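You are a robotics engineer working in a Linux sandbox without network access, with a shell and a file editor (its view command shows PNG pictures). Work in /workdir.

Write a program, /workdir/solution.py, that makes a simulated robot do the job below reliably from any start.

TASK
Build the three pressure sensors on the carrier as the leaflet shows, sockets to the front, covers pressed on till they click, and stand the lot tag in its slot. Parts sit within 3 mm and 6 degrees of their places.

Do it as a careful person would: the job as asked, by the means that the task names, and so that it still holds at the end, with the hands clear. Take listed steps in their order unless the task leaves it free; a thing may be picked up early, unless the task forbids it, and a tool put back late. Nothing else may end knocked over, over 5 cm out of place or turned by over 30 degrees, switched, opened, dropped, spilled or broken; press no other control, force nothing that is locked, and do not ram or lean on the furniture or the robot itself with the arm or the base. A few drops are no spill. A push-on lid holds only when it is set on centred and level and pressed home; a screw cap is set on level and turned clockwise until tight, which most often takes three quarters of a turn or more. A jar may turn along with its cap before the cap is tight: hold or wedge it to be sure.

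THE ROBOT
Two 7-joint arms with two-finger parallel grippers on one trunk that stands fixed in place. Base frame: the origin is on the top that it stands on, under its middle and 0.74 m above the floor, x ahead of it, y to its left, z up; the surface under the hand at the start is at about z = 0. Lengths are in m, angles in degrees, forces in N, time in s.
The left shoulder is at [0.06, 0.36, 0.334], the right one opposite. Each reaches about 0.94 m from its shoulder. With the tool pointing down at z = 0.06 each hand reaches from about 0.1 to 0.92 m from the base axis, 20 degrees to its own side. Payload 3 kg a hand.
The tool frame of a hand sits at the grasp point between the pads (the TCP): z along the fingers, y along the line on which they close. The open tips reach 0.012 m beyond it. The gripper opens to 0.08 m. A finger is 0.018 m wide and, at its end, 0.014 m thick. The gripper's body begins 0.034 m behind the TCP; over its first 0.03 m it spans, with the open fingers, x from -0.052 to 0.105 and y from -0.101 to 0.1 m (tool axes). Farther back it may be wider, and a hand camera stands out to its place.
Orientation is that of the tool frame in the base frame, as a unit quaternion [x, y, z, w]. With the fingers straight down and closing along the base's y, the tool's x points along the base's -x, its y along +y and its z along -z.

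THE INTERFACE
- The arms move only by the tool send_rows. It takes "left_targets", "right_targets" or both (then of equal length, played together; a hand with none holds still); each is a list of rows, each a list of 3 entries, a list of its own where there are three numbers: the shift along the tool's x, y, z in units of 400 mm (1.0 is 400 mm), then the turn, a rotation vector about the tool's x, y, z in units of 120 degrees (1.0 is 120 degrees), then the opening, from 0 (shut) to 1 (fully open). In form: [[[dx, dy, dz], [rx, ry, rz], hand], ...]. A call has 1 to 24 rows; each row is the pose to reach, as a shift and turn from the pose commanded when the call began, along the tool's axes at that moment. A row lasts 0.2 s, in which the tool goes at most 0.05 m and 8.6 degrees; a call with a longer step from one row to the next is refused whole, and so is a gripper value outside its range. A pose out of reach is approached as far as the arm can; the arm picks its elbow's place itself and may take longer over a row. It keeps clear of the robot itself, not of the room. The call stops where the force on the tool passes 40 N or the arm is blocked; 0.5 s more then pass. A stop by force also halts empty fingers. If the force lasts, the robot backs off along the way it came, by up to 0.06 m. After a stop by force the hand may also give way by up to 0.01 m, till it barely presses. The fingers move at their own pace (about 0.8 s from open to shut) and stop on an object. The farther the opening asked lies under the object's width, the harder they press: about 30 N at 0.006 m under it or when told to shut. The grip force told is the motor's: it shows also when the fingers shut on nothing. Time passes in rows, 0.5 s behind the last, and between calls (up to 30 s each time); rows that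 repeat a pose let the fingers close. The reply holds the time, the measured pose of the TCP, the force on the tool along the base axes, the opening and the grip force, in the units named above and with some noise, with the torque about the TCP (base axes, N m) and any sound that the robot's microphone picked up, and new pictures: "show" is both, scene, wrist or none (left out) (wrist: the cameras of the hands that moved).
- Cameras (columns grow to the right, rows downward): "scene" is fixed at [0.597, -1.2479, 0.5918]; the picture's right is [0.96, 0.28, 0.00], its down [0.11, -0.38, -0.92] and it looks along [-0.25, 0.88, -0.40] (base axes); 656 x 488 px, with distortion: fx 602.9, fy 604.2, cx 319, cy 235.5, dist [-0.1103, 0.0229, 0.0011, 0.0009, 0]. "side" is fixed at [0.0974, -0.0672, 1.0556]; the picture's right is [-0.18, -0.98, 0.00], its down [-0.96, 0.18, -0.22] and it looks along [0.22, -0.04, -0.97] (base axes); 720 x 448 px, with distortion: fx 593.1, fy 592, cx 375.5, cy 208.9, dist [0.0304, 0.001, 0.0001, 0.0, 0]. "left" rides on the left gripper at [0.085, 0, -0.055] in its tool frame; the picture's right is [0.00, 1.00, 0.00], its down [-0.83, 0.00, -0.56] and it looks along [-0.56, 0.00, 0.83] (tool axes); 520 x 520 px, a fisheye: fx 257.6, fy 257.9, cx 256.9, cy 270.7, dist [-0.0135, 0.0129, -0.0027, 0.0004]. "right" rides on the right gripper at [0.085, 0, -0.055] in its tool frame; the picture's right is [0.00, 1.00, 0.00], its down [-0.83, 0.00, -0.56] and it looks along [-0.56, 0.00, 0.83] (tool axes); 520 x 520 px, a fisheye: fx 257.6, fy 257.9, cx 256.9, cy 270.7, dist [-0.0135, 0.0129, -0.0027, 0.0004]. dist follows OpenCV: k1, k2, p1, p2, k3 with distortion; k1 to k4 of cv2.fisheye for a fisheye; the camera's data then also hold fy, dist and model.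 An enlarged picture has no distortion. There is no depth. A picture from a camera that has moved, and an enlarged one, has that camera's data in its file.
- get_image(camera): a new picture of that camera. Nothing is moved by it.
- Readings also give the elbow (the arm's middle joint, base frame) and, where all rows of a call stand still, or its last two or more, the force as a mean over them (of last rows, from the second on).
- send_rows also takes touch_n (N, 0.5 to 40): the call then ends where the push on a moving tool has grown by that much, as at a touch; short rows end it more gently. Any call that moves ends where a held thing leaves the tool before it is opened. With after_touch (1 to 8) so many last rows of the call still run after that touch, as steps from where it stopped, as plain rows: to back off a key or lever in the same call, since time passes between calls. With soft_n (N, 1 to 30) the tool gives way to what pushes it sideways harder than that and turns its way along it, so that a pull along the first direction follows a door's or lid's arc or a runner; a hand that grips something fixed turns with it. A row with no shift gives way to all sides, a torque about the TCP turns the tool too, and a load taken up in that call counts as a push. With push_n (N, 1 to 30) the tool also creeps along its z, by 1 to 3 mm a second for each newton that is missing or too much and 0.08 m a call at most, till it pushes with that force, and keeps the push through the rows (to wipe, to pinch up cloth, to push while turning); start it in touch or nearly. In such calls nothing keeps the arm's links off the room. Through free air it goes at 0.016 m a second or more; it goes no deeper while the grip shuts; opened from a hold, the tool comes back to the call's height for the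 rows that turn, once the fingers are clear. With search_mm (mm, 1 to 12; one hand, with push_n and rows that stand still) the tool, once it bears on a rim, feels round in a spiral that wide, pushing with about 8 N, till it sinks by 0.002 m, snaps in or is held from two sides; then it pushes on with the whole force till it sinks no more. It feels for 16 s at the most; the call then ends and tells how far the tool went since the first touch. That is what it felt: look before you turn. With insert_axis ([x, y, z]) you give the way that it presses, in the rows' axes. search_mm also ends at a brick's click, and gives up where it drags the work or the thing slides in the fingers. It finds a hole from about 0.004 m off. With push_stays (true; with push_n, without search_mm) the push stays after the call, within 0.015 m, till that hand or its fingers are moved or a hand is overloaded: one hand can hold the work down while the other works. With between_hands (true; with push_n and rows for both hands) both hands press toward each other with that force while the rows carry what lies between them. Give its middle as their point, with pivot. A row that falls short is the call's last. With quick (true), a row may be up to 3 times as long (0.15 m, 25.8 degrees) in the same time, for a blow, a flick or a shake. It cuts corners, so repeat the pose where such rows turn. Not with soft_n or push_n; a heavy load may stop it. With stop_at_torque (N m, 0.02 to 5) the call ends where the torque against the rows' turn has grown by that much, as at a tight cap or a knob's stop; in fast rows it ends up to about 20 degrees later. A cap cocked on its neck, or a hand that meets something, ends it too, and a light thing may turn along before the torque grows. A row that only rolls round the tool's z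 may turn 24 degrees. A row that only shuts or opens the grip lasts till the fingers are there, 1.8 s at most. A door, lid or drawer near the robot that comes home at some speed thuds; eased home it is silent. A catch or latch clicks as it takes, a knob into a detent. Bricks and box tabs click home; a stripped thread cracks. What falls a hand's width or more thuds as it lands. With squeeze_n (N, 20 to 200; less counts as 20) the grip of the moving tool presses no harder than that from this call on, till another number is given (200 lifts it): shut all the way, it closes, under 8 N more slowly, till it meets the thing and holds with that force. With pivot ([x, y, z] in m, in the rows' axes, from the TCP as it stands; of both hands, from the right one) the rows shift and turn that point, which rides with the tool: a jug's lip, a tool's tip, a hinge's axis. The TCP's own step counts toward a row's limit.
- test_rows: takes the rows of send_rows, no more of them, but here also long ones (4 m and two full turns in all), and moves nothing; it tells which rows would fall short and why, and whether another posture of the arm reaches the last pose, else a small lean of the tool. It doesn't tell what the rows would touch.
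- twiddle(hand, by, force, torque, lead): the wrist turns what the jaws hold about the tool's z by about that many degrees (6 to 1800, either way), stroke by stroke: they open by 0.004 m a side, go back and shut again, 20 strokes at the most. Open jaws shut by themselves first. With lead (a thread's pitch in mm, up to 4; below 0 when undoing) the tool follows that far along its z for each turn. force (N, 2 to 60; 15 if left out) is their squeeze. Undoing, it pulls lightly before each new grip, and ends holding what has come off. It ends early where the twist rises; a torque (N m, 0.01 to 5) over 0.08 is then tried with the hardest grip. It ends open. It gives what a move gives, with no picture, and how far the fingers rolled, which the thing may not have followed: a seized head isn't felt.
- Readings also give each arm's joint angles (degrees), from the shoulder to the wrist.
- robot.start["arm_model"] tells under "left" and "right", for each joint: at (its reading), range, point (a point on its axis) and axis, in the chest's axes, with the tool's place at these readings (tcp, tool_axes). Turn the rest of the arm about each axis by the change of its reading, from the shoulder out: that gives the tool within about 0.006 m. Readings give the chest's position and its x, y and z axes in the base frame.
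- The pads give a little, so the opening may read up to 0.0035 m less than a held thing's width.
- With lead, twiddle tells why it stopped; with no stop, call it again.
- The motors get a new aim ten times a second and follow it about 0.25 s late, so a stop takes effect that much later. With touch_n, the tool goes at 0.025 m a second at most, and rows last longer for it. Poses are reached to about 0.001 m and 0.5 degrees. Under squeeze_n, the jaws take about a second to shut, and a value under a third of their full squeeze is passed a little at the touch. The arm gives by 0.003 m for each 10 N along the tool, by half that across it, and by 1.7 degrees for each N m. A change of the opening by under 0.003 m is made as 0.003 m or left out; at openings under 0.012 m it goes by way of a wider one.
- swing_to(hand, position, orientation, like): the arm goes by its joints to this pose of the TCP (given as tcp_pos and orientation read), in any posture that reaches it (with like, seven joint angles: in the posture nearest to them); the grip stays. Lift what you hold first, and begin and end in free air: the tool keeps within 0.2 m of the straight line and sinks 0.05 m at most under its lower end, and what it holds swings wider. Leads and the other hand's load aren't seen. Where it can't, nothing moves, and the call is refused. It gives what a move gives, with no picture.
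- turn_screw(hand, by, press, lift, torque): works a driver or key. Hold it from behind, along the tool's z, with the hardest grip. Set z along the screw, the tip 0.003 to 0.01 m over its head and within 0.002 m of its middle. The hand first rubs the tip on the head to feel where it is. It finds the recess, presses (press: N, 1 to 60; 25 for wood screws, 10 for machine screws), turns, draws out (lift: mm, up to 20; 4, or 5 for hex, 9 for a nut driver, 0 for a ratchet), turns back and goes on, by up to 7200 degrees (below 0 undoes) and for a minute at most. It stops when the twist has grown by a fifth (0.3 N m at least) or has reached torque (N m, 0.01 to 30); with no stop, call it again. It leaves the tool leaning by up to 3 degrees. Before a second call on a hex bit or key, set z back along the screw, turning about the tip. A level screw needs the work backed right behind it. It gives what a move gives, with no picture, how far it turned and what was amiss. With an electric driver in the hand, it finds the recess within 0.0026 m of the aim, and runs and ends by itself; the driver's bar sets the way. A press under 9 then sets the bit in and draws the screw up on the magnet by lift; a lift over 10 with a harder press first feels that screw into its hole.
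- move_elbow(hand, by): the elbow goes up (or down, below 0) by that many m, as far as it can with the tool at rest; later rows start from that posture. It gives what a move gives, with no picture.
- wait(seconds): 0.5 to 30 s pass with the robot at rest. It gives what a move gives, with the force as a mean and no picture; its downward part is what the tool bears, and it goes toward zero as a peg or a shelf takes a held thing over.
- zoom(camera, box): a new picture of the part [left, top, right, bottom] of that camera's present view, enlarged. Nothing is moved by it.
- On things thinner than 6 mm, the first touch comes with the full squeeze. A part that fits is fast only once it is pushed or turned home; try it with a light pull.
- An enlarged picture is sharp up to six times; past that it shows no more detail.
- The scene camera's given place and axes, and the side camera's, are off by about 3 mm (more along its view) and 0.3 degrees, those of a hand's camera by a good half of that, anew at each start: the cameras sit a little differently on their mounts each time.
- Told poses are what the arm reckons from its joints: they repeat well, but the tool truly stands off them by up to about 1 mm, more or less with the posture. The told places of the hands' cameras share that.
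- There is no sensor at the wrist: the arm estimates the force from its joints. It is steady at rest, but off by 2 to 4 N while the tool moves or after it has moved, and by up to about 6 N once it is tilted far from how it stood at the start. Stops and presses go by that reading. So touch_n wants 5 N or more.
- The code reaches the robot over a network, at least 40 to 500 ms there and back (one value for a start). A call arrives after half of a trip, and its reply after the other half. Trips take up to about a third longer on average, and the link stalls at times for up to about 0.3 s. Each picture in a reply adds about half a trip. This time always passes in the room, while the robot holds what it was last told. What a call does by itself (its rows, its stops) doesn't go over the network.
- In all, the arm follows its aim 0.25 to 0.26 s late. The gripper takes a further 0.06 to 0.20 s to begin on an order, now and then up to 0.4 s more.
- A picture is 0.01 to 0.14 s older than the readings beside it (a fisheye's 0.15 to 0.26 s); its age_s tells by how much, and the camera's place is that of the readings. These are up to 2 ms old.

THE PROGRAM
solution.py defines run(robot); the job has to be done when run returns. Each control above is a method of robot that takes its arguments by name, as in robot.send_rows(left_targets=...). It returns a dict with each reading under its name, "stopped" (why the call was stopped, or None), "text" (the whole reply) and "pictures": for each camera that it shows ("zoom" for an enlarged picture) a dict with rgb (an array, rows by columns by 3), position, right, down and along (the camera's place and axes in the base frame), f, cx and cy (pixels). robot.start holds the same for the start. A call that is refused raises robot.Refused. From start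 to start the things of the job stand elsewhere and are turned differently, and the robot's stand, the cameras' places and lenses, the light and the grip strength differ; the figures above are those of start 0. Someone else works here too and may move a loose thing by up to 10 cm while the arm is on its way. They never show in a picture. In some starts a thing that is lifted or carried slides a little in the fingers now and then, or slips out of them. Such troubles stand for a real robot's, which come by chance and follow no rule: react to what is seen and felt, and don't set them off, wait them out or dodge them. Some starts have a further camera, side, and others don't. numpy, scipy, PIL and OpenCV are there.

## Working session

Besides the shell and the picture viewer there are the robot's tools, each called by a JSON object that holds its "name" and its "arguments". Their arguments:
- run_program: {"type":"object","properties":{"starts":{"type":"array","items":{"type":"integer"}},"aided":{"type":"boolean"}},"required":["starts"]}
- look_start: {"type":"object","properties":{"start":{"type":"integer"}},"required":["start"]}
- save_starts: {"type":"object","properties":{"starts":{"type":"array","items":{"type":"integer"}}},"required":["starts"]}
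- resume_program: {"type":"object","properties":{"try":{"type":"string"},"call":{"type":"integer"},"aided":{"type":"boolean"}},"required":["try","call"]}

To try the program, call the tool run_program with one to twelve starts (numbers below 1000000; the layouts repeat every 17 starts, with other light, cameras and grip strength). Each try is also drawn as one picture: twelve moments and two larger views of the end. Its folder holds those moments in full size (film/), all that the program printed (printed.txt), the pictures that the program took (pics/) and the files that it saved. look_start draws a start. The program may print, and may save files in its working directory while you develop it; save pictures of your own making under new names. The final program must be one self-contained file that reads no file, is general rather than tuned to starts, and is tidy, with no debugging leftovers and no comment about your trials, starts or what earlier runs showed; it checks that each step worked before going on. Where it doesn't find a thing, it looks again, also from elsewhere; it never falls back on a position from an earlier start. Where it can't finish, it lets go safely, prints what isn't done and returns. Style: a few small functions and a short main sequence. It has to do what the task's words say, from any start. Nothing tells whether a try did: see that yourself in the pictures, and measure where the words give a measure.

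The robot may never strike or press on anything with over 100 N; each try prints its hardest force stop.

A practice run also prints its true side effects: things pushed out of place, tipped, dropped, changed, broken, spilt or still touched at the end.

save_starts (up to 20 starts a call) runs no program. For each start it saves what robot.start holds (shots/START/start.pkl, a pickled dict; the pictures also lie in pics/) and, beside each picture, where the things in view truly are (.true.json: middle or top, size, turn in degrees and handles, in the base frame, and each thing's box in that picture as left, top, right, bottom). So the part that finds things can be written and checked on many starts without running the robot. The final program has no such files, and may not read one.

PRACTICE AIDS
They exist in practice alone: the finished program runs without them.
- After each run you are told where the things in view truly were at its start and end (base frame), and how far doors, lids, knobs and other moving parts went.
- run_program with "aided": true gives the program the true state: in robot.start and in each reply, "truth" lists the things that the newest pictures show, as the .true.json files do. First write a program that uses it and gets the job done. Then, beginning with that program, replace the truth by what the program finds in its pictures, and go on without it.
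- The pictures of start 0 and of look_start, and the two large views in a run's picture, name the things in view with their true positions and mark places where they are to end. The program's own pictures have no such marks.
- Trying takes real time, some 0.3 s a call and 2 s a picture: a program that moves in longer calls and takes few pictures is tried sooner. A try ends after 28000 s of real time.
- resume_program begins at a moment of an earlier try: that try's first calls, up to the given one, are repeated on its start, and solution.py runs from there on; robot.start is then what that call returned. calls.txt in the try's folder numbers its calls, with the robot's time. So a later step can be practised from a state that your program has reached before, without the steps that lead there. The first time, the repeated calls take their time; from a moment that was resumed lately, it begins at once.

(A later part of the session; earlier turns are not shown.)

View /workdir/v/side0.png

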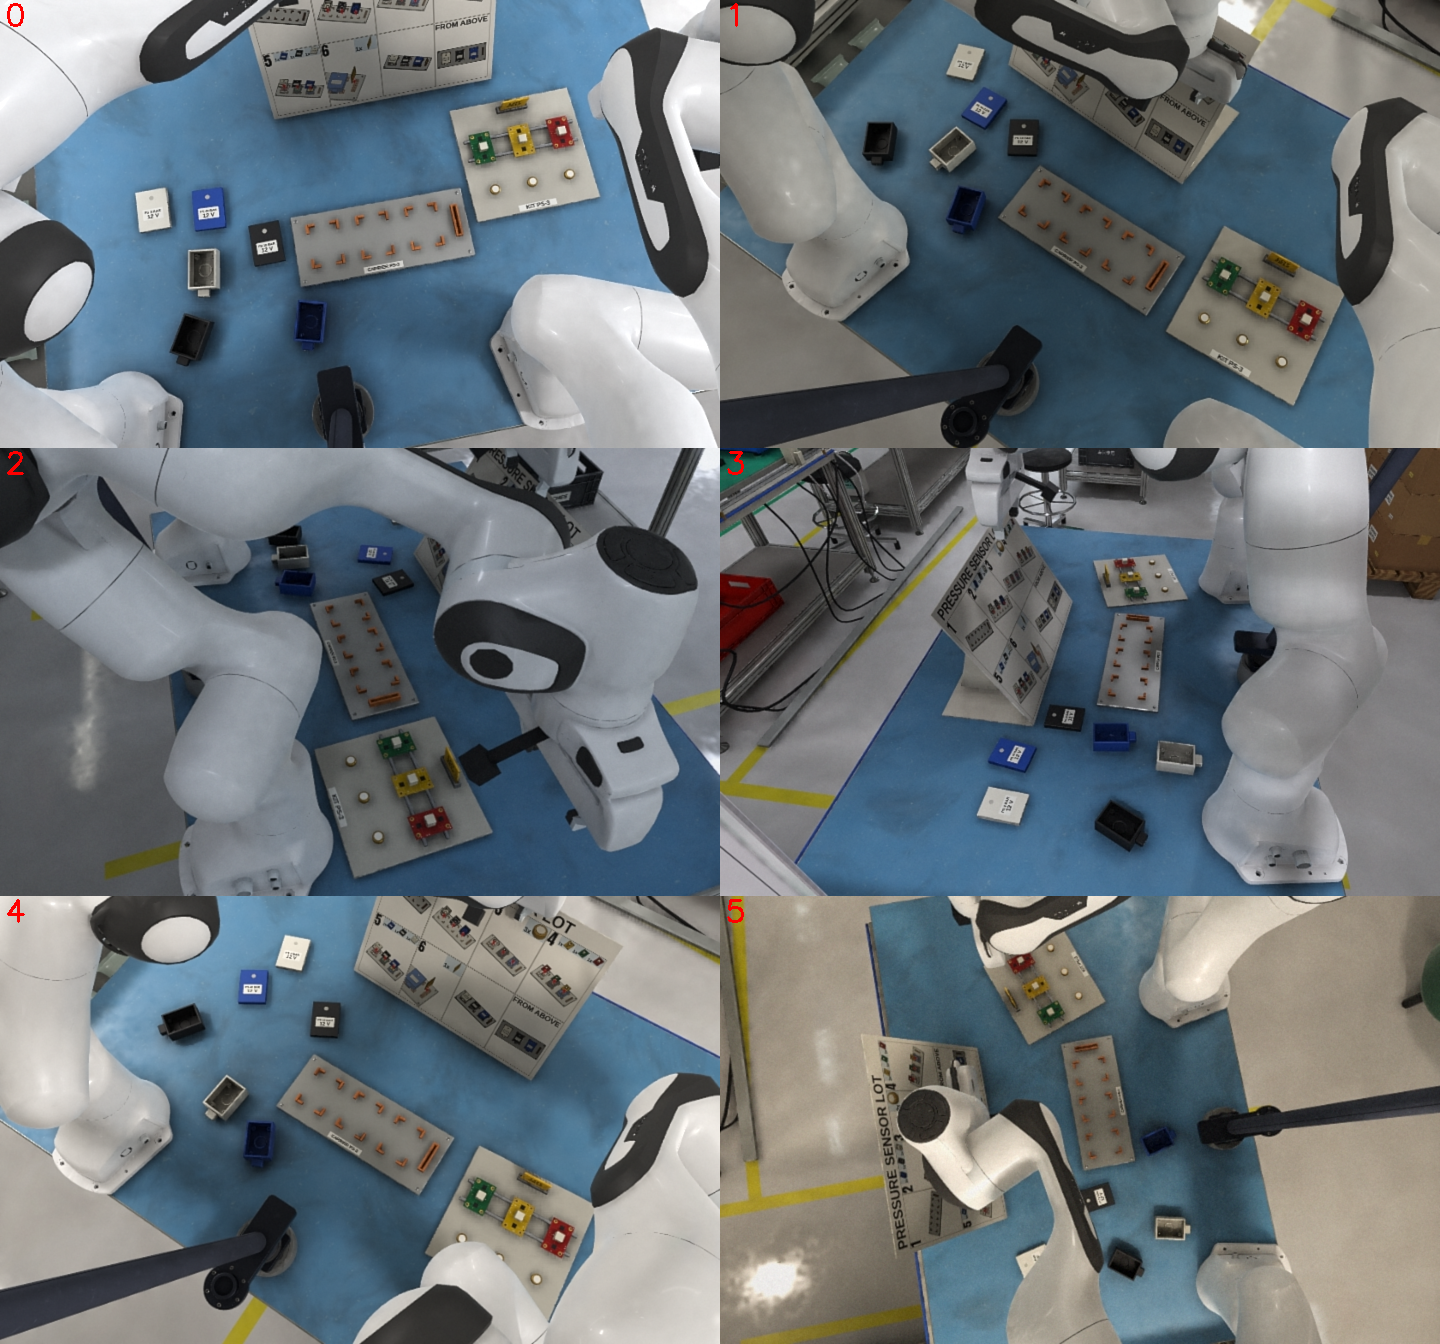

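View /workdir/v/side1.png

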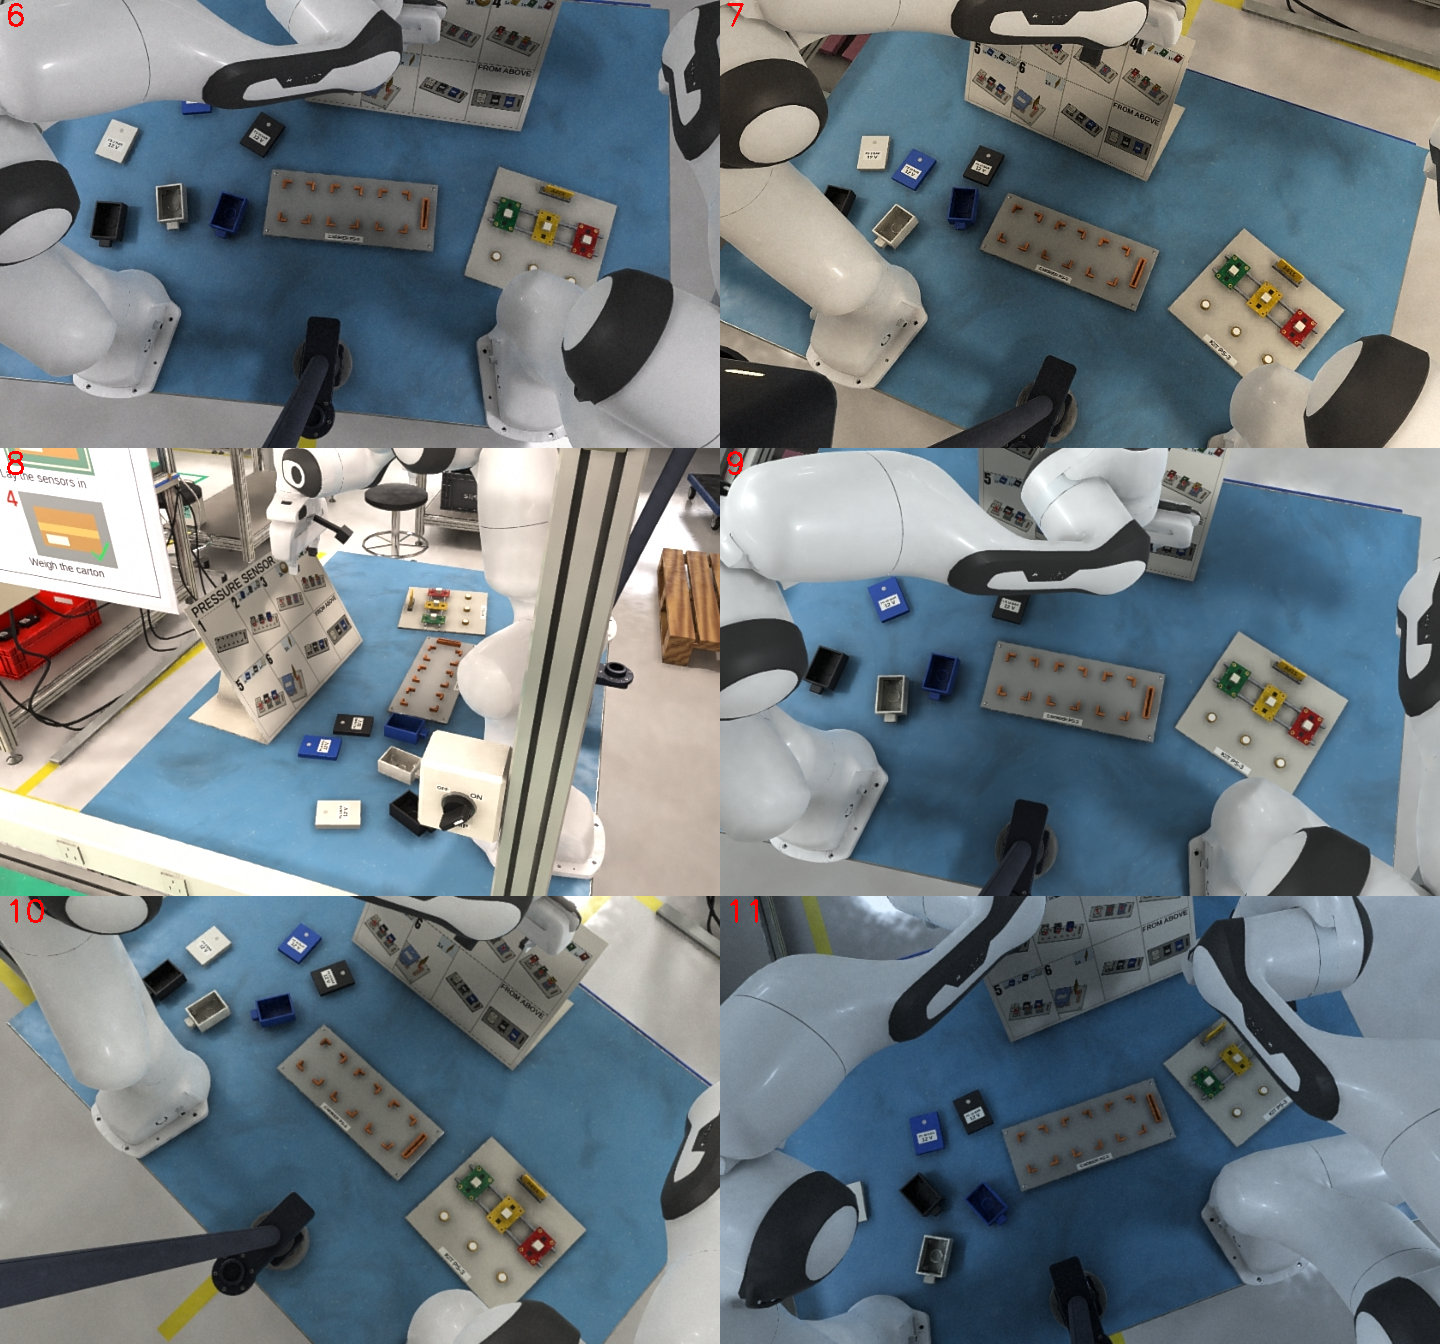

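View /workdir/v/side2.png

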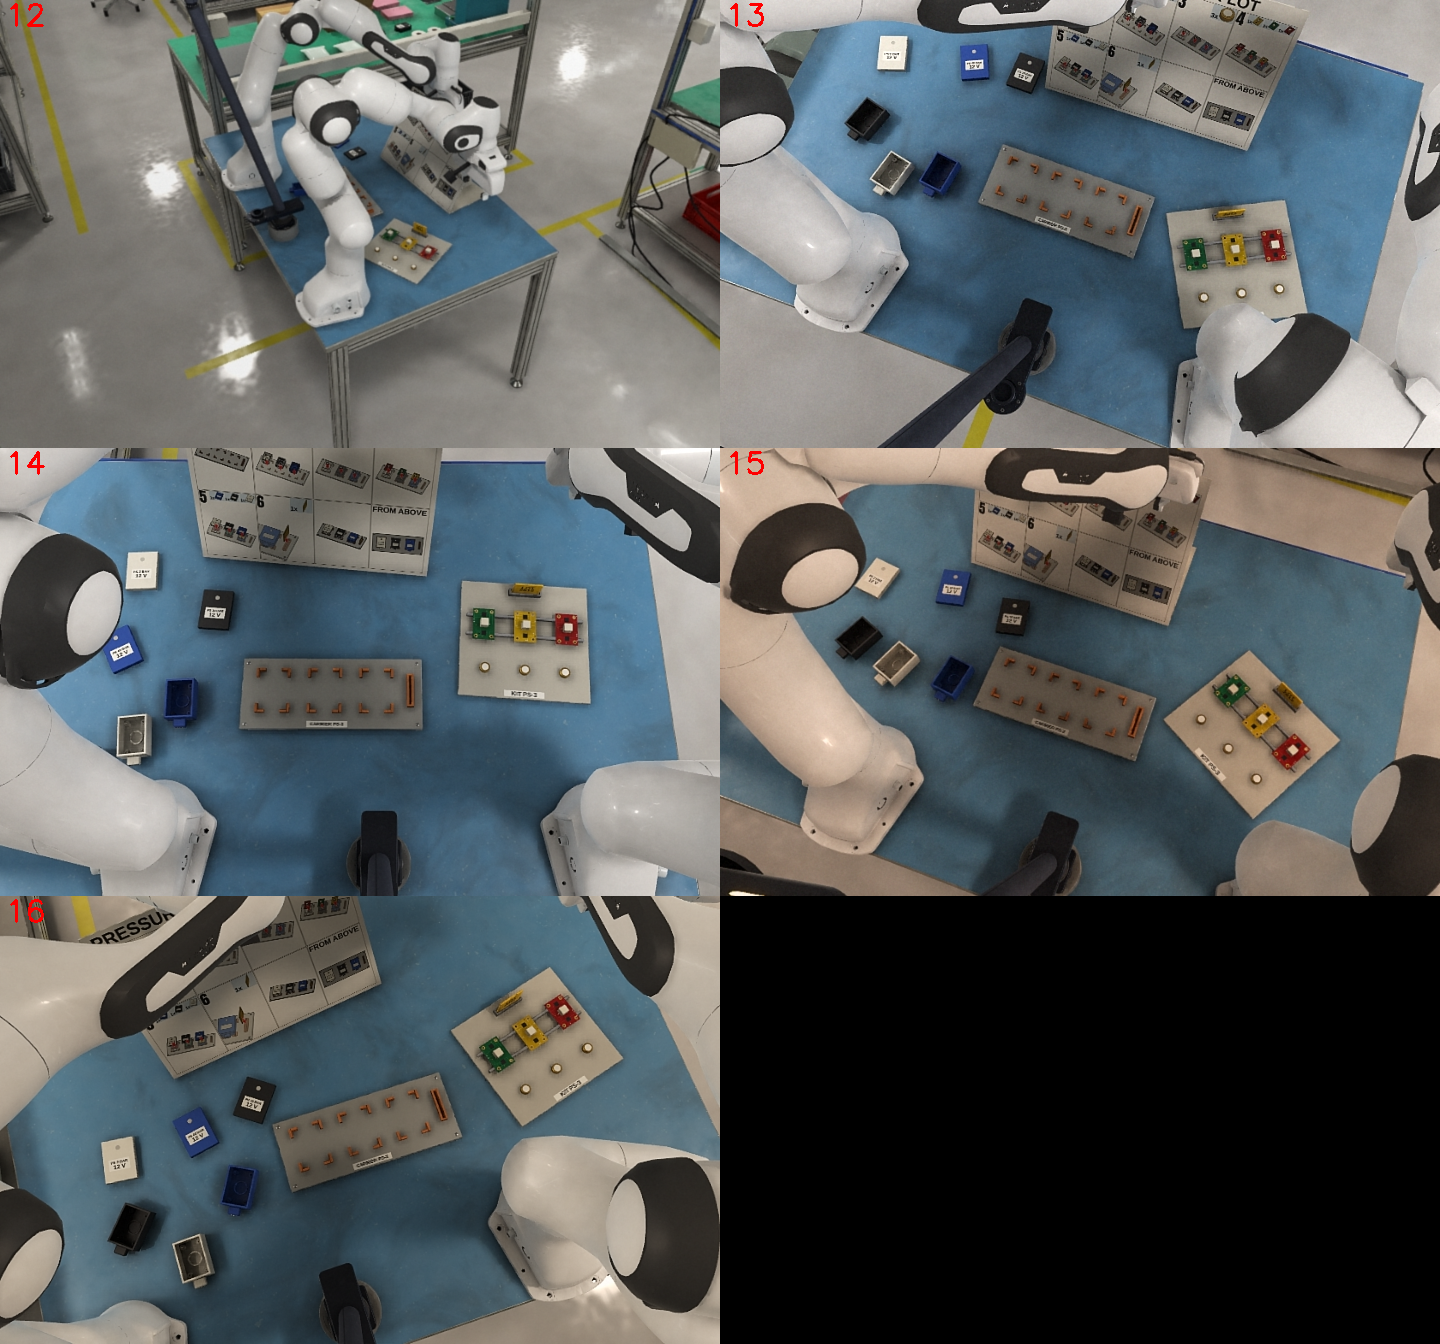

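```bash
cd /workdir; mkdir -p dev; cat > dev/base.py <<'EOF'
import numpy as np, cv2, pickle
from scipy.spatial.transform import Rotation as Rot

DOWN = Rot.from_quat([0, 1, 0, 0])
def yawed(deg, pitch=0):
    return Rot.from_euler('z', deg, degrees=True) * Rot.from_euler('y', -pitch, degrees=True) * DOWN

class Arm:
    def __init__(s, robot, side):
        s.robot, s.side = robot, side
        s.take(robot.start); s.open = min(1.0, s.width / 0.08)
    def take(s, r):
        s.r = r
        s.p = np.array(r[s.side + '_tcp_pos'], float)
        s.R = Rot.from_quat(r[s.side + '_orientation'])
        s.width = r[s.side + '_gripper_width']
        s.force = np.array(r[s.side + '_wrist_force'])
        return r
    def go(s, p=None, R=None, opening=None, step=0.04, n=1, **kw):
        p = s.p if p is None else np.array(p, float)
        R = s.R if R is None else R
        if opening is not None: s.open = opening / 0.08
        while True:
            d = s.R.inv().apply(p - s.p); w = (s.R.inv() * R).as_rotvec(degrees=True)
            k = int(max(n, np.ceil(np.linalg.norm(d) / step), np.ceil(np.linalg.norm(w) / 8)))
            rows = [[list(d * i / k / 0.4), list(w * i / k / 120), s.open] for i in range(1, min(k, 24) + 1)]
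            r = s.take(s.robot.send_rows(**{s.side + '_targets': rows}, **kw))
            if k <= 24 or r['stopped']: return r
EOF
cat > dev/e1.py <<'EOF'
def run(robot):
    L, R = Arm(robot, 'left'), Arm(robot, 'right')
    T = {t['name']: t for t in robot.start['truth']}
    print(robot.start.keys())
    print(robot.start['truth'])
    lf = T['leaflet']['centre']
    L.go([L.p[0], L.p[1], 0.36])
    r = L.go([lf[0] - 0.20, lf[1], 0.27], yawed(0, 15))
    print(r['text'])
    r = robot.get_image(camera='left')
    print(r['text'], r.keys())
    for box in ([100, 120, 260, 280], [260, 120, 420, 280], [100, 220, 260, 380], [260, 220, 420, 380]):
        r = robot.zoom(camera='left', box=box)
        print(r['text'], {k: (v.shape if k == 'rgb' else v) for k, v in r['pictures']['zoom'].items()})
    h = T['sensor parts holder']['centre']
    R.go([h[0], h[1], 0.15])
    robot.get_image(camera='right')
    robot.zoom(camera='right', box=[130, 40, 390, 300])
EOF
cat dev/base.py dev/e1.py > solution.py
```

```text
(no output)
```

{"name": "run_program", "arguments": {"starts": [0], "aided": true}}

```text
start 0: the program ran to its end; ended at 5 s after 10 calls; force stops 0; side effects: none; picture: runs/002_start0/film.png
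truly, at the start (base frame, m): lot tag middle [0.478, -0.402, 0.027], turned -89.0 degrees; white sensor housing middle [0.271, 0.202, 0.014], turned -97.0 degrees; pressure cell middle [0.329, -0.336, 0.01], turned -89.0 degrees; red sensor board middle [0.413, -0.478, 0.02], turned -89.0 degrees; black sensor housing middle [0.161, 0.237, 0.014], turned -118.0 degrees; pressure cell middle [0.33, -0.406, 0.01], turned -89.0 degrees; green sensor board middle [0.409, -0.33, 0.02], turned -89.0 degrees; blue sensor housing middle [0.149, 0.034, 0.014], turned -105.0 degrees; pressure cell middle [0.332, -0.476, 0.01], turned -89.0 degrees; yellow sensor board middle [0.411, -0.404, 0.02], turned -89.0 degrees; white sensor cover middle [0.404, 0.28, 0.005], turned -90.0 degrees; black sensor cover middle [0.306, 0.088, 0.005], turned -89.0 degrees; blue sensor cover middle [0.388, 0.182, 0.005], turned -92.0 degrees; leaflet middle [0.638, -0.168, 0.133], turned -89.0 degrees; sensor parts holder middle [0.388, -0.404, 0.008], turned -89.0 degrees
truly, at the end (base frame, m): lot tag middle [0.478, -0.402, 0.027], turned -89.0 degrees; white sensor housing middle [0.271, 0.202, 0.014], turned -97.0 degrees; pressure cell middle [0.329, -0.336, 0.01], turned -89.0 degrees; red sensor board middle [0.413, -0.478, 0.02], turned -89.0 degrees; black sensor housing middle [0.161, 0.237, 0.014], turned -118.0 degrees; pressure cell middle [0.33, -0.406, 0.01], turned -89.0 degrees; green sensor board middle [0.409, -0.33, 0.02], turned -89.0 degrees; blue sensor housing middle [0.149, 0.034, 0.014], turned -105.0 degrees; pressure cell middle [0.332, -0.476, 0.01], turned -89.0 degrees; yellow sensor board middle [0.411, -0.404, 0.02], turned -89.0 degrees; white sensor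 cover middle [0.404, 0.28, 0.005], turned -90.0 degrees; black sensor cover middle [0.306, 0.088, 0.005], turned -89.0 degrees; blue sensor cover middle [0.388, 0.182, 0.005], turned -92.0 degrees; sensor parts holder middle [0.388, -0.404, 0.008], turned -89.0 degrees; leaflet middle [0.638, -0.168, 0.133], turned -89.0 degrees
{'name': 'blue sensor cover', 'centre': [0.388, 0.182, 0.005], 'size': [0.055, 0.075, 0.01], 'yaw': -92.0, 'tilt': 0, 'foot_top_z': [0.0, 0.01]}, {'name': 'leaflet', 'centre': [0.638, -0.168, 0.133], 'size': [0.42, 0.193, 0.265], 'yaw': -89.0, 'tilt': 0, 'foot_top_z': [0.0, 0.265]}, {'name': 'sensor parts holder', 'centre': [0.388, -0.404, 0.008], 'size': [0.23, 0.22, 0.016], 'yaw': -89.0, 'tilt': 0, 'foot_top_z': [0.0, 0.016]}]
time: 2.6
left_tcp_pos: [0.4378, -0.168, 0.2703]
left_orientation: [0.002, 0.991, 0.001, 0.131]
left_wrist_force: [1.0, -0.7, -0.2]
left_ft_torque: [-0.14, -0.03, 0.14]
left_gripper_width: 0.0802
left_grasp_force: 0.0
left_joint angles: [48.9, 17.2, 8.7, 107.6, -20.2, 49.0, 69.3]
left_elbow: [0.1632, 0.223, 0.612]
right_tcp_pos: [0.3285, -0.4794, 0.3345]
right_orientation: [0.0, 1.0, 0.0, 0.0]
right_wrist_force: [0.0, -0.1, 0.0]
right_ft_torque: [0.01, 0.0, 0.0]
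right_gripper_width: 0.0802
right_grasp_force: 0.0
right_joint angles: [-21.6, -48.5, -2.1, 159.9, -1.7, 68.6, -22.4]
right_elbow: [-0.1101, -0.2961, 0.6051]
left joints allow a turn about the tool's z of: [290.0, -50.0]
chest position: [-0.0001, 0.0002, 0.3339]
chest axes: [[1.0, 0.0, 0.0], [0.0, 1.0, 0.0], [0.0, 0.0, 1.0]]
taken dict_keys(['stopped', 'text', 'taken', 'truth', 'pictures'])
2.43 times; it has an f, cx and cy of its own {'position': array([ 0.3413, -0.1687,  0.3012]), 'right': array([0.005 , 1.    , 0.0016]), 'down': array([ 0.6542, -0.0045,  0.7563]), 'along': array([ 0.7563, -0.0027, -0.6542]), 'f': 626.1, 'cx': 511.3, 'cy': 492.3, 'age_s': 0.219, 'rgb': (520, 520, 3)}
2.37 times; it has an f, cx and cy of its own {'position': array([ 0.3415, -0.1686,  0.3013]), 'right': array([0.0051, 1.    , 0.0014]), 'down': array([ 0.6545, -0.0043,  0.756 ]), 'along': array([ 0.756 , -0.003 , -0.6545]), 'f': 611.6, 'cx': -7.6, 'cy': 490.2, 'age_s': 0.232, 'rgb': (520, 520, 3)}
2.62 times; it has an f, cx and cy of its own {'position': array([ 0.3416, -0.1686,  0.3014]), 'right': array([0.0051, 1.    , 0.0012]), 'down': array([ 0.6547, -0.0042,  0.7558]), 'along': array([ 0.7558, -0.0031, -0.6547]), 'f': 675.5, 'cx': 511.3, 'cy': 159.5, 'age_s': 0.246, 'rgb': (520, 520, 3)}
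2.57 times; it has an f, cx and cy of its own {'position': array([ 0.3417, -0.1685,  0.3015]), 'right': array([0.0052, 1.    , 0.0011]), 'down': array([ 0.6549, -0.0042,  0.7557]), 'along': array([ 0.7557, -0.0033, -0.6549]), 'f': 662.0, 'cx': -8.2, 'cy': 160.0, 'age_s': 0.226, 'rgb': (520, 520, 3)}
```

```bash
cd /workdir; ls -R runs/002_start0; cat runs/002_start0/calls.txt; head -c 600 runs/002_start0/printed.txt; cat > dev/mont.py <<'EOF'
import sys, cv2, numpy as np
def mont(ims, cols, size=None):
    if size: ims=[cv2.resize(i,(size,int(size*i.shape[0]/i.shape[1])),interpolation=cv2.INTER_AREA if size<i.shape[1] else cv2.INTER_CUBIC) for i in ims]
    h=max(i.shape[0] for i in ims); w=max(i.shape[1] for i in ims)
    rows=(len(ims)+cols-1)//cols
    out=np.zeros((rows*h,cols*w,3),np.uint8)
    for k,i in enumerate(ims):
        if i.ndim==2: i=cv2.cvtColor(i,cv2.COLOR_GRAY2BGR)
        out[k//cols*h:k//cols*h+i.shape[0],k%cols*w:k%cols*w+i.shape[1]]=i
    return out
if __name__=='__main__':
    out,cols,size,rot=sys.argv[1],int(sys.argv[2]),int(sys.argv[3]),int(sys.argv[4])
    ims=[]
    for f in sys.argv[5:]:
        i=cv2.imread(f)
        if rot: i=i[::-1,::-1].copy()
        cv2.putText(i,f.split('/')[-1][:-4],(4,14),0,0.45,(0,255,255),1)
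        ims.append(i)
    cv2.imwrite(out,mont(ims,cols,size))
EOF
python3 dev/mont.py v/a.png 3 0 1 runs/002_start0/pics/*.png
```

```text
runs/002_start0:
calls.txt
film
film.png
pics
printed.txt
solution.py

runs/002_start0/film:
00_0s.png
01_0s.png
02_0s.png
03_0s.png
04_0s.png
05_0s.png
06_5s.png
07_5s.png
08_5s.png
09_5s.png
10_5s.png
11_5s.png

runs/002_start0/pics:
000_left.json
000_left.png
000_right.json
000_right.png
000_scene.json
000_scene.png
000_side.json
000_side.png
003_left.json
003_left.png
004_zoom.json
004_zoom.png
005_zoom.json
005_zoom.png
006_zoom.json
006_zoom.png
007_zoom.json
007_zoom.png
009_right.json
009_right.png
010_zoom.json
010_zoom.png
1 0.8 s send_rows
2 2.6 s send_rows
3 2.6 s get_image
4 2.7 s zoom
5 2.8 s zoom
6 2.9 s zoom
7 2.9 s zoom
8 4.7 s send_rows
9 4.8 s get_image
10 4.8 s zoom
dict_keys(['stopped', 'text', 'time', 'left_tcp_pos', 'left_orientation', 'left_wrist_force', 'left_ft_torque', 'left_gripper_width', 'left_grasp_force', 'left_joint angles', 'left_elbow', 'right_tcp_pos', 'right_orientation', 'right_wrist_force', 'right_ft_torque', 'right_gripper_width', 'right_grasp_force', 'right_joint angles', 'right_elbow', 'chest position', 'chest axes', 'truth', 'pictures', 'arm_model'])
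[{'name': 'lot tag', 'centre': [0.478, -0.402, 0.027], 'size': [0.05, 0.003, 0.042], 'yaw': -89.0, 'tilt': 0, 'foot_top_z': [0.006, 0.048]}, {'name': 'white sensor housing', 'centre': [
```

View /workdir/v/a.png

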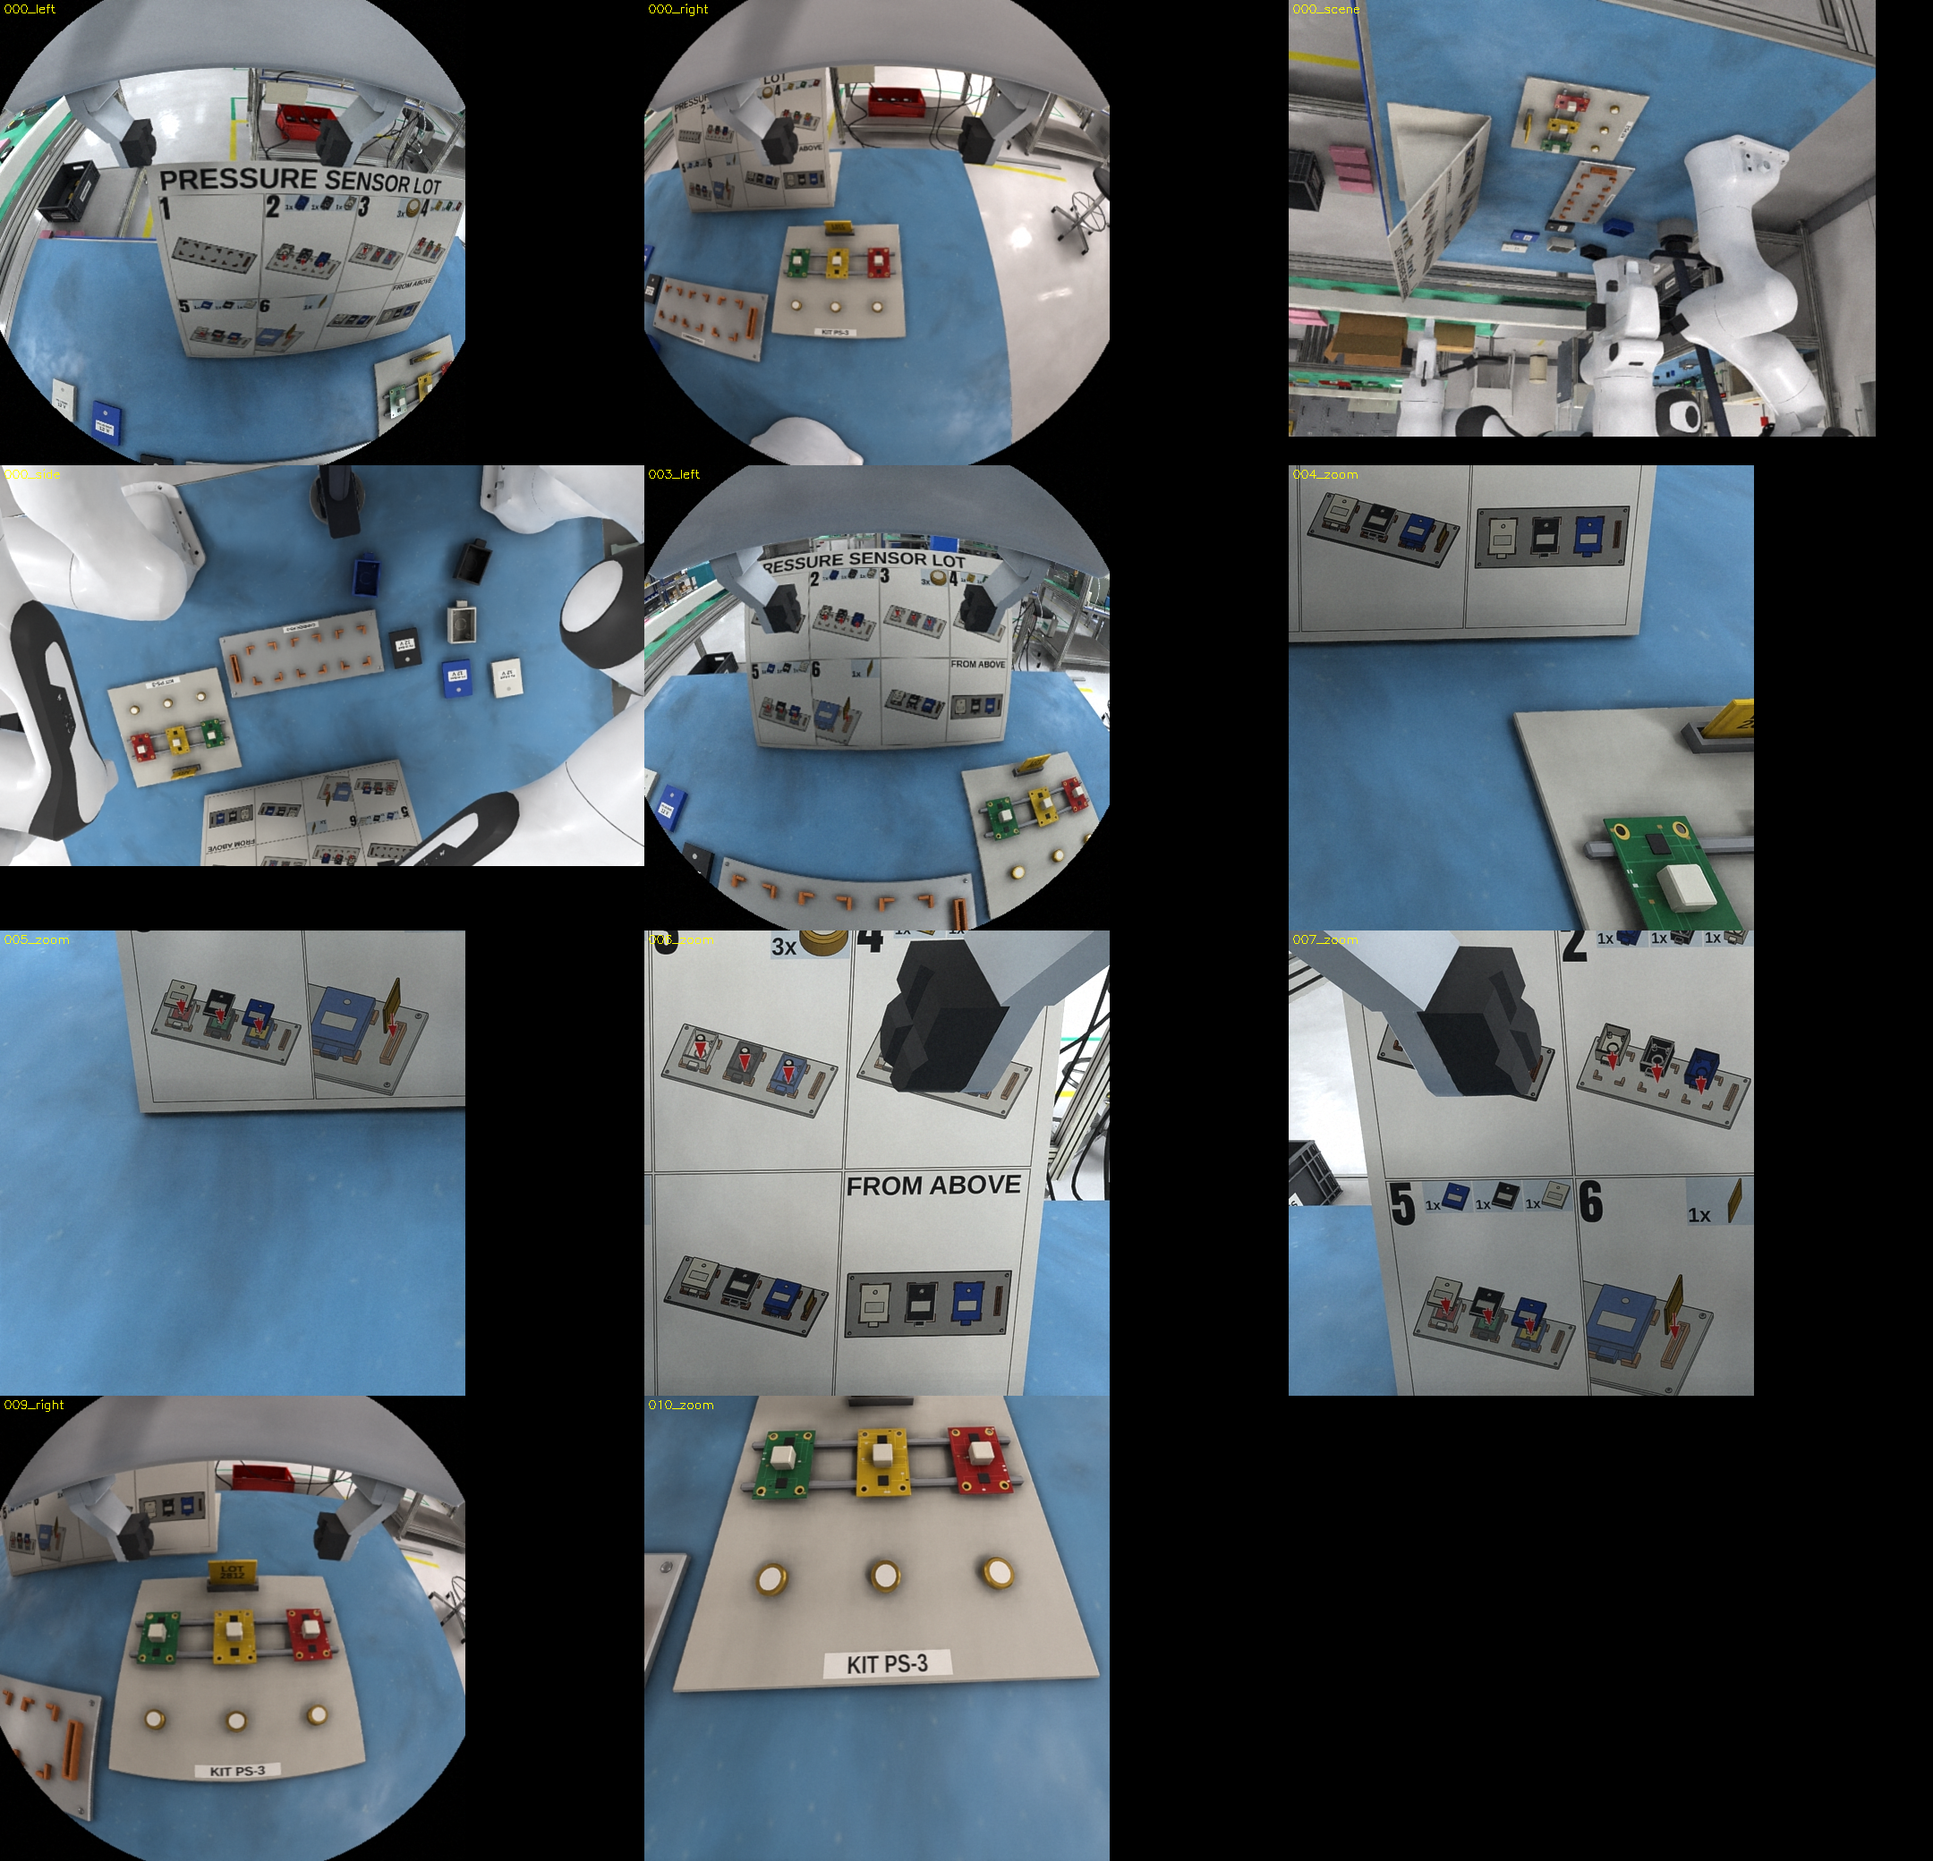

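```bash
cd /workdir; cat >> dev/base.py <<'EOF'

def project(cam, P):
    d = np.asarray(P, float) - cam['position']
    x, y, z = d @ cam['right'], d @ cam['down'], d @ cam['along']
    if cam.get('model') == 'fisheye':
        r = np.hypot(x, y) + 1e-12; t = np.arctan2(r, z); k = cam['dist']
        s = t * (1 + k[0] * t**2 + k[1] * t**4 + k[2] * t**6 + k[3] * t**8) / r
        a, b = x * s, y * s
    else:
        a, b = x / z, y / z
        if 'dist' in cam:
            k = cam['dist']; r2 = a * a + b * b; g = 1 + k[0] * r2 + k[1] * r2**2 + k[4] * r2**3
            a, b = a * g + 2 * k[2] * a * b + k[3] * (r2 + 2 * a * a), b * g + k[2] * (r2 + 2 * b * b) + 2 * k[3] * a * b
    return np.stack([cam['cx'] + cam['f'] * a, cam['cy'] + cam.get('fy', cam['f']) * b], -1)

def zoom_at(robot, side, cam, P, half):
    u, v = project(cam, P)
    h = half / np.linalg.norm(np.array(P) - cam['position']) * cam['f']
    return robot.zoom(camera=side, box=[int(max(0, u - h)), int(max(0, v - h)), int(min(520, u + h)), int(min(520, v + h))])['pictures']['zoom']
EOF
cat > dev/e2.py <<'EOF'
def run(robot):
    L, R = Arm(robot, 'left'), Arm(robot, 'right')
    T = {t['name']: t for t in robot.start['truth']}
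    lf = T['leaflet']['centre']
    L.go([L.p[0], L.p[1], 0.36])
    r = L.go([lf[0] - 0.17, lf[1], 0.34], yawed(0, 15))
    cam = robot.get_image(camera='left')['pictures']['left']
    for z, x in ((0.19, 0.665), (0.07, 0.585)):
        for y in (0.155, 0.052, -0.052, -0.155):
            zoom_at(robot, 'left', cam, [x, lf[1] + y, z], 0.06)
    for name in ('white sensor housing', 'white sensor cover'):
        c = np.array(T[name]['centre'])
        L.go([c[0], c[1], 0.3], yawed(0))
        for dx, z in ((0.07, 0.12), (0.0, 0.07), (-0.05, 0.03)):
            L.go([c[0] + dx, c[1], 0.12], yawed(0))
            L.go([c[0] + dx, c[1], max(z, 0.05)], yawed(0))
            cam = robot.get_image(camera='left')['pictures']['left']
            zoom_at(robot, 'left', cam, c, 0.055)
            L.go([c[0] + dx, c[1], 0.12], yawed(0))
    L.go([0.35, 0.3, 0.3])
    for name, half in (('yellow sensor board', 0.04), ('pressure cell', 0.015), ('lot tag', 0.04)):
        c = np.array(T[name]['centre'])
        for dx, z in ((0.07, 0.10), (-0.02, 0.07)):
            if name == 'lot tag' and dx > 0: dx = 0.03
            R.go([c[0] + dx, c[1], z], yawed(0))
            cam = robot.get_image(camera='right')['pictures']['right']
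            zoom_at(robot, 'right', cam, c, half)
    R.go([0.36, -0.13, 0.2])
    cam = robot.get_image(camera='right')['pictures']['right']
    zoom_at(robot, 'right', cam, [0.31, -0.13, 0], 0.17)
    zoom_at(robot, 'right', cam, [0.31, -0.21, 0], 0.07)
EOF
cat dev/base.py dev/e2.py > solution.py
```

```text
(no output)
```

{"name": "run_program", "arguments": {"starts": [0], "aided": true}}

```text
start 0: the program ran to its end; ended at 45 s after 66 calls; force stops 0; side effects: none; picture: runs/003_start0/film.png
truly, at the start (base frame, m): lot tag middle [0.478, -0.402, 0.027], turned -89.0 degrees; white sensor housing middle [0.271, 0.202, 0.014], turned -97.0 degrees; pressure cell middle [0.329, -0.336, 0.01], turned -89.0 degrees; red sensor board middle [0.413, -0.478, 0.02], turned -89.0 degrees; black sensor housing middle [0.161, 0.237, 0.014], turned -118.0 degrees; pressure cell middle [0.33, -0.406, 0.01], turned -89.0 degrees; green sensor board middle [0.409, -0.33, 0.02], turned -89.0 degrees; blue sensor housing middle [0.149, 0.034, 0.014], turned -105.0 degrees; pressure cell middle [0.332, -0.476, 0.01], turned -89.0 degrees; yellow sensor board middle [0.411, -0.404, 0.02], turned -89.0 degrees; white sensor cover middle [0.404, 0.28, 0.005], turned -90.0 degrees; black sensor cover middle [0.306, 0.088, 0.005], turned -89.0 degrees; blue sensor cover middle [0.388, 0.182, 0.005], turned -92.0 degrees; leaflet middle [0.638, -0.168, 0.133], turned -89.0 degrees; sensor parts holder middle [0.388, -0.404, 0.008], turned -89.0 degrees
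truly, at the end (base frame, m): lot tag middle [0.478, -0.402, 0.027], turned -89.0 degrees; white sensor housing middle [0.271, 0.202, 0.014], turned -97.0 degrees; pressure cell middle [0.329, -0.336, 0.01], turned -89.0 degrees; red sensor board middle [0.413, -0.478, 0.02], turned -89.0 degrees; black sensor housing middle [0.161, 0.237, 0.014], turned -118.0 degrees; pressure cell middle [0.33, -0.406, 0.01], turned -89.0 degrees; green sensor board middle [0.409, -0.33, 0.02], turned -89.0 degrees; blue sensor housing middle [0.149, 0.034, 0.014], turned -105.0 degrees; pressure cell middle [0.332, -0.476, 0.01], turned -89.0 degrees; yellow sensor board middle [0.411, -0.404, 0.02], turned -89.0 degrees; white sensor cover middle [0.404, 0.28, 0.005], turned -90.0 degrees; black sensor cover middle [0.306, 0.088, 0.005], turned -89.0 degrees; blue sensor cover middle [0.388, 0.182, 0.005], turned -92.0 degrees; leaflet middle [0.638, -0.168, 0.133], turned -89.0 degrees; sensor parts holder middle [0.388, -0.404, 0.008], turned -89.0 degrees
```

```bash
cd /workdir; Z=($(ls runs/003_start0/pics/*zoom.png)); echo ${#Z[@]}; python3 dev/mont.py v/a.png 4 400 1 ${Z[@]:0:8};python3 dev/mont.py v/b.png 3 0 1 ${Z[@]:8:6};python3 dev/mont.py v/c.png 4 420 1 ${Z[@]:14:8}
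```

```text
22
```

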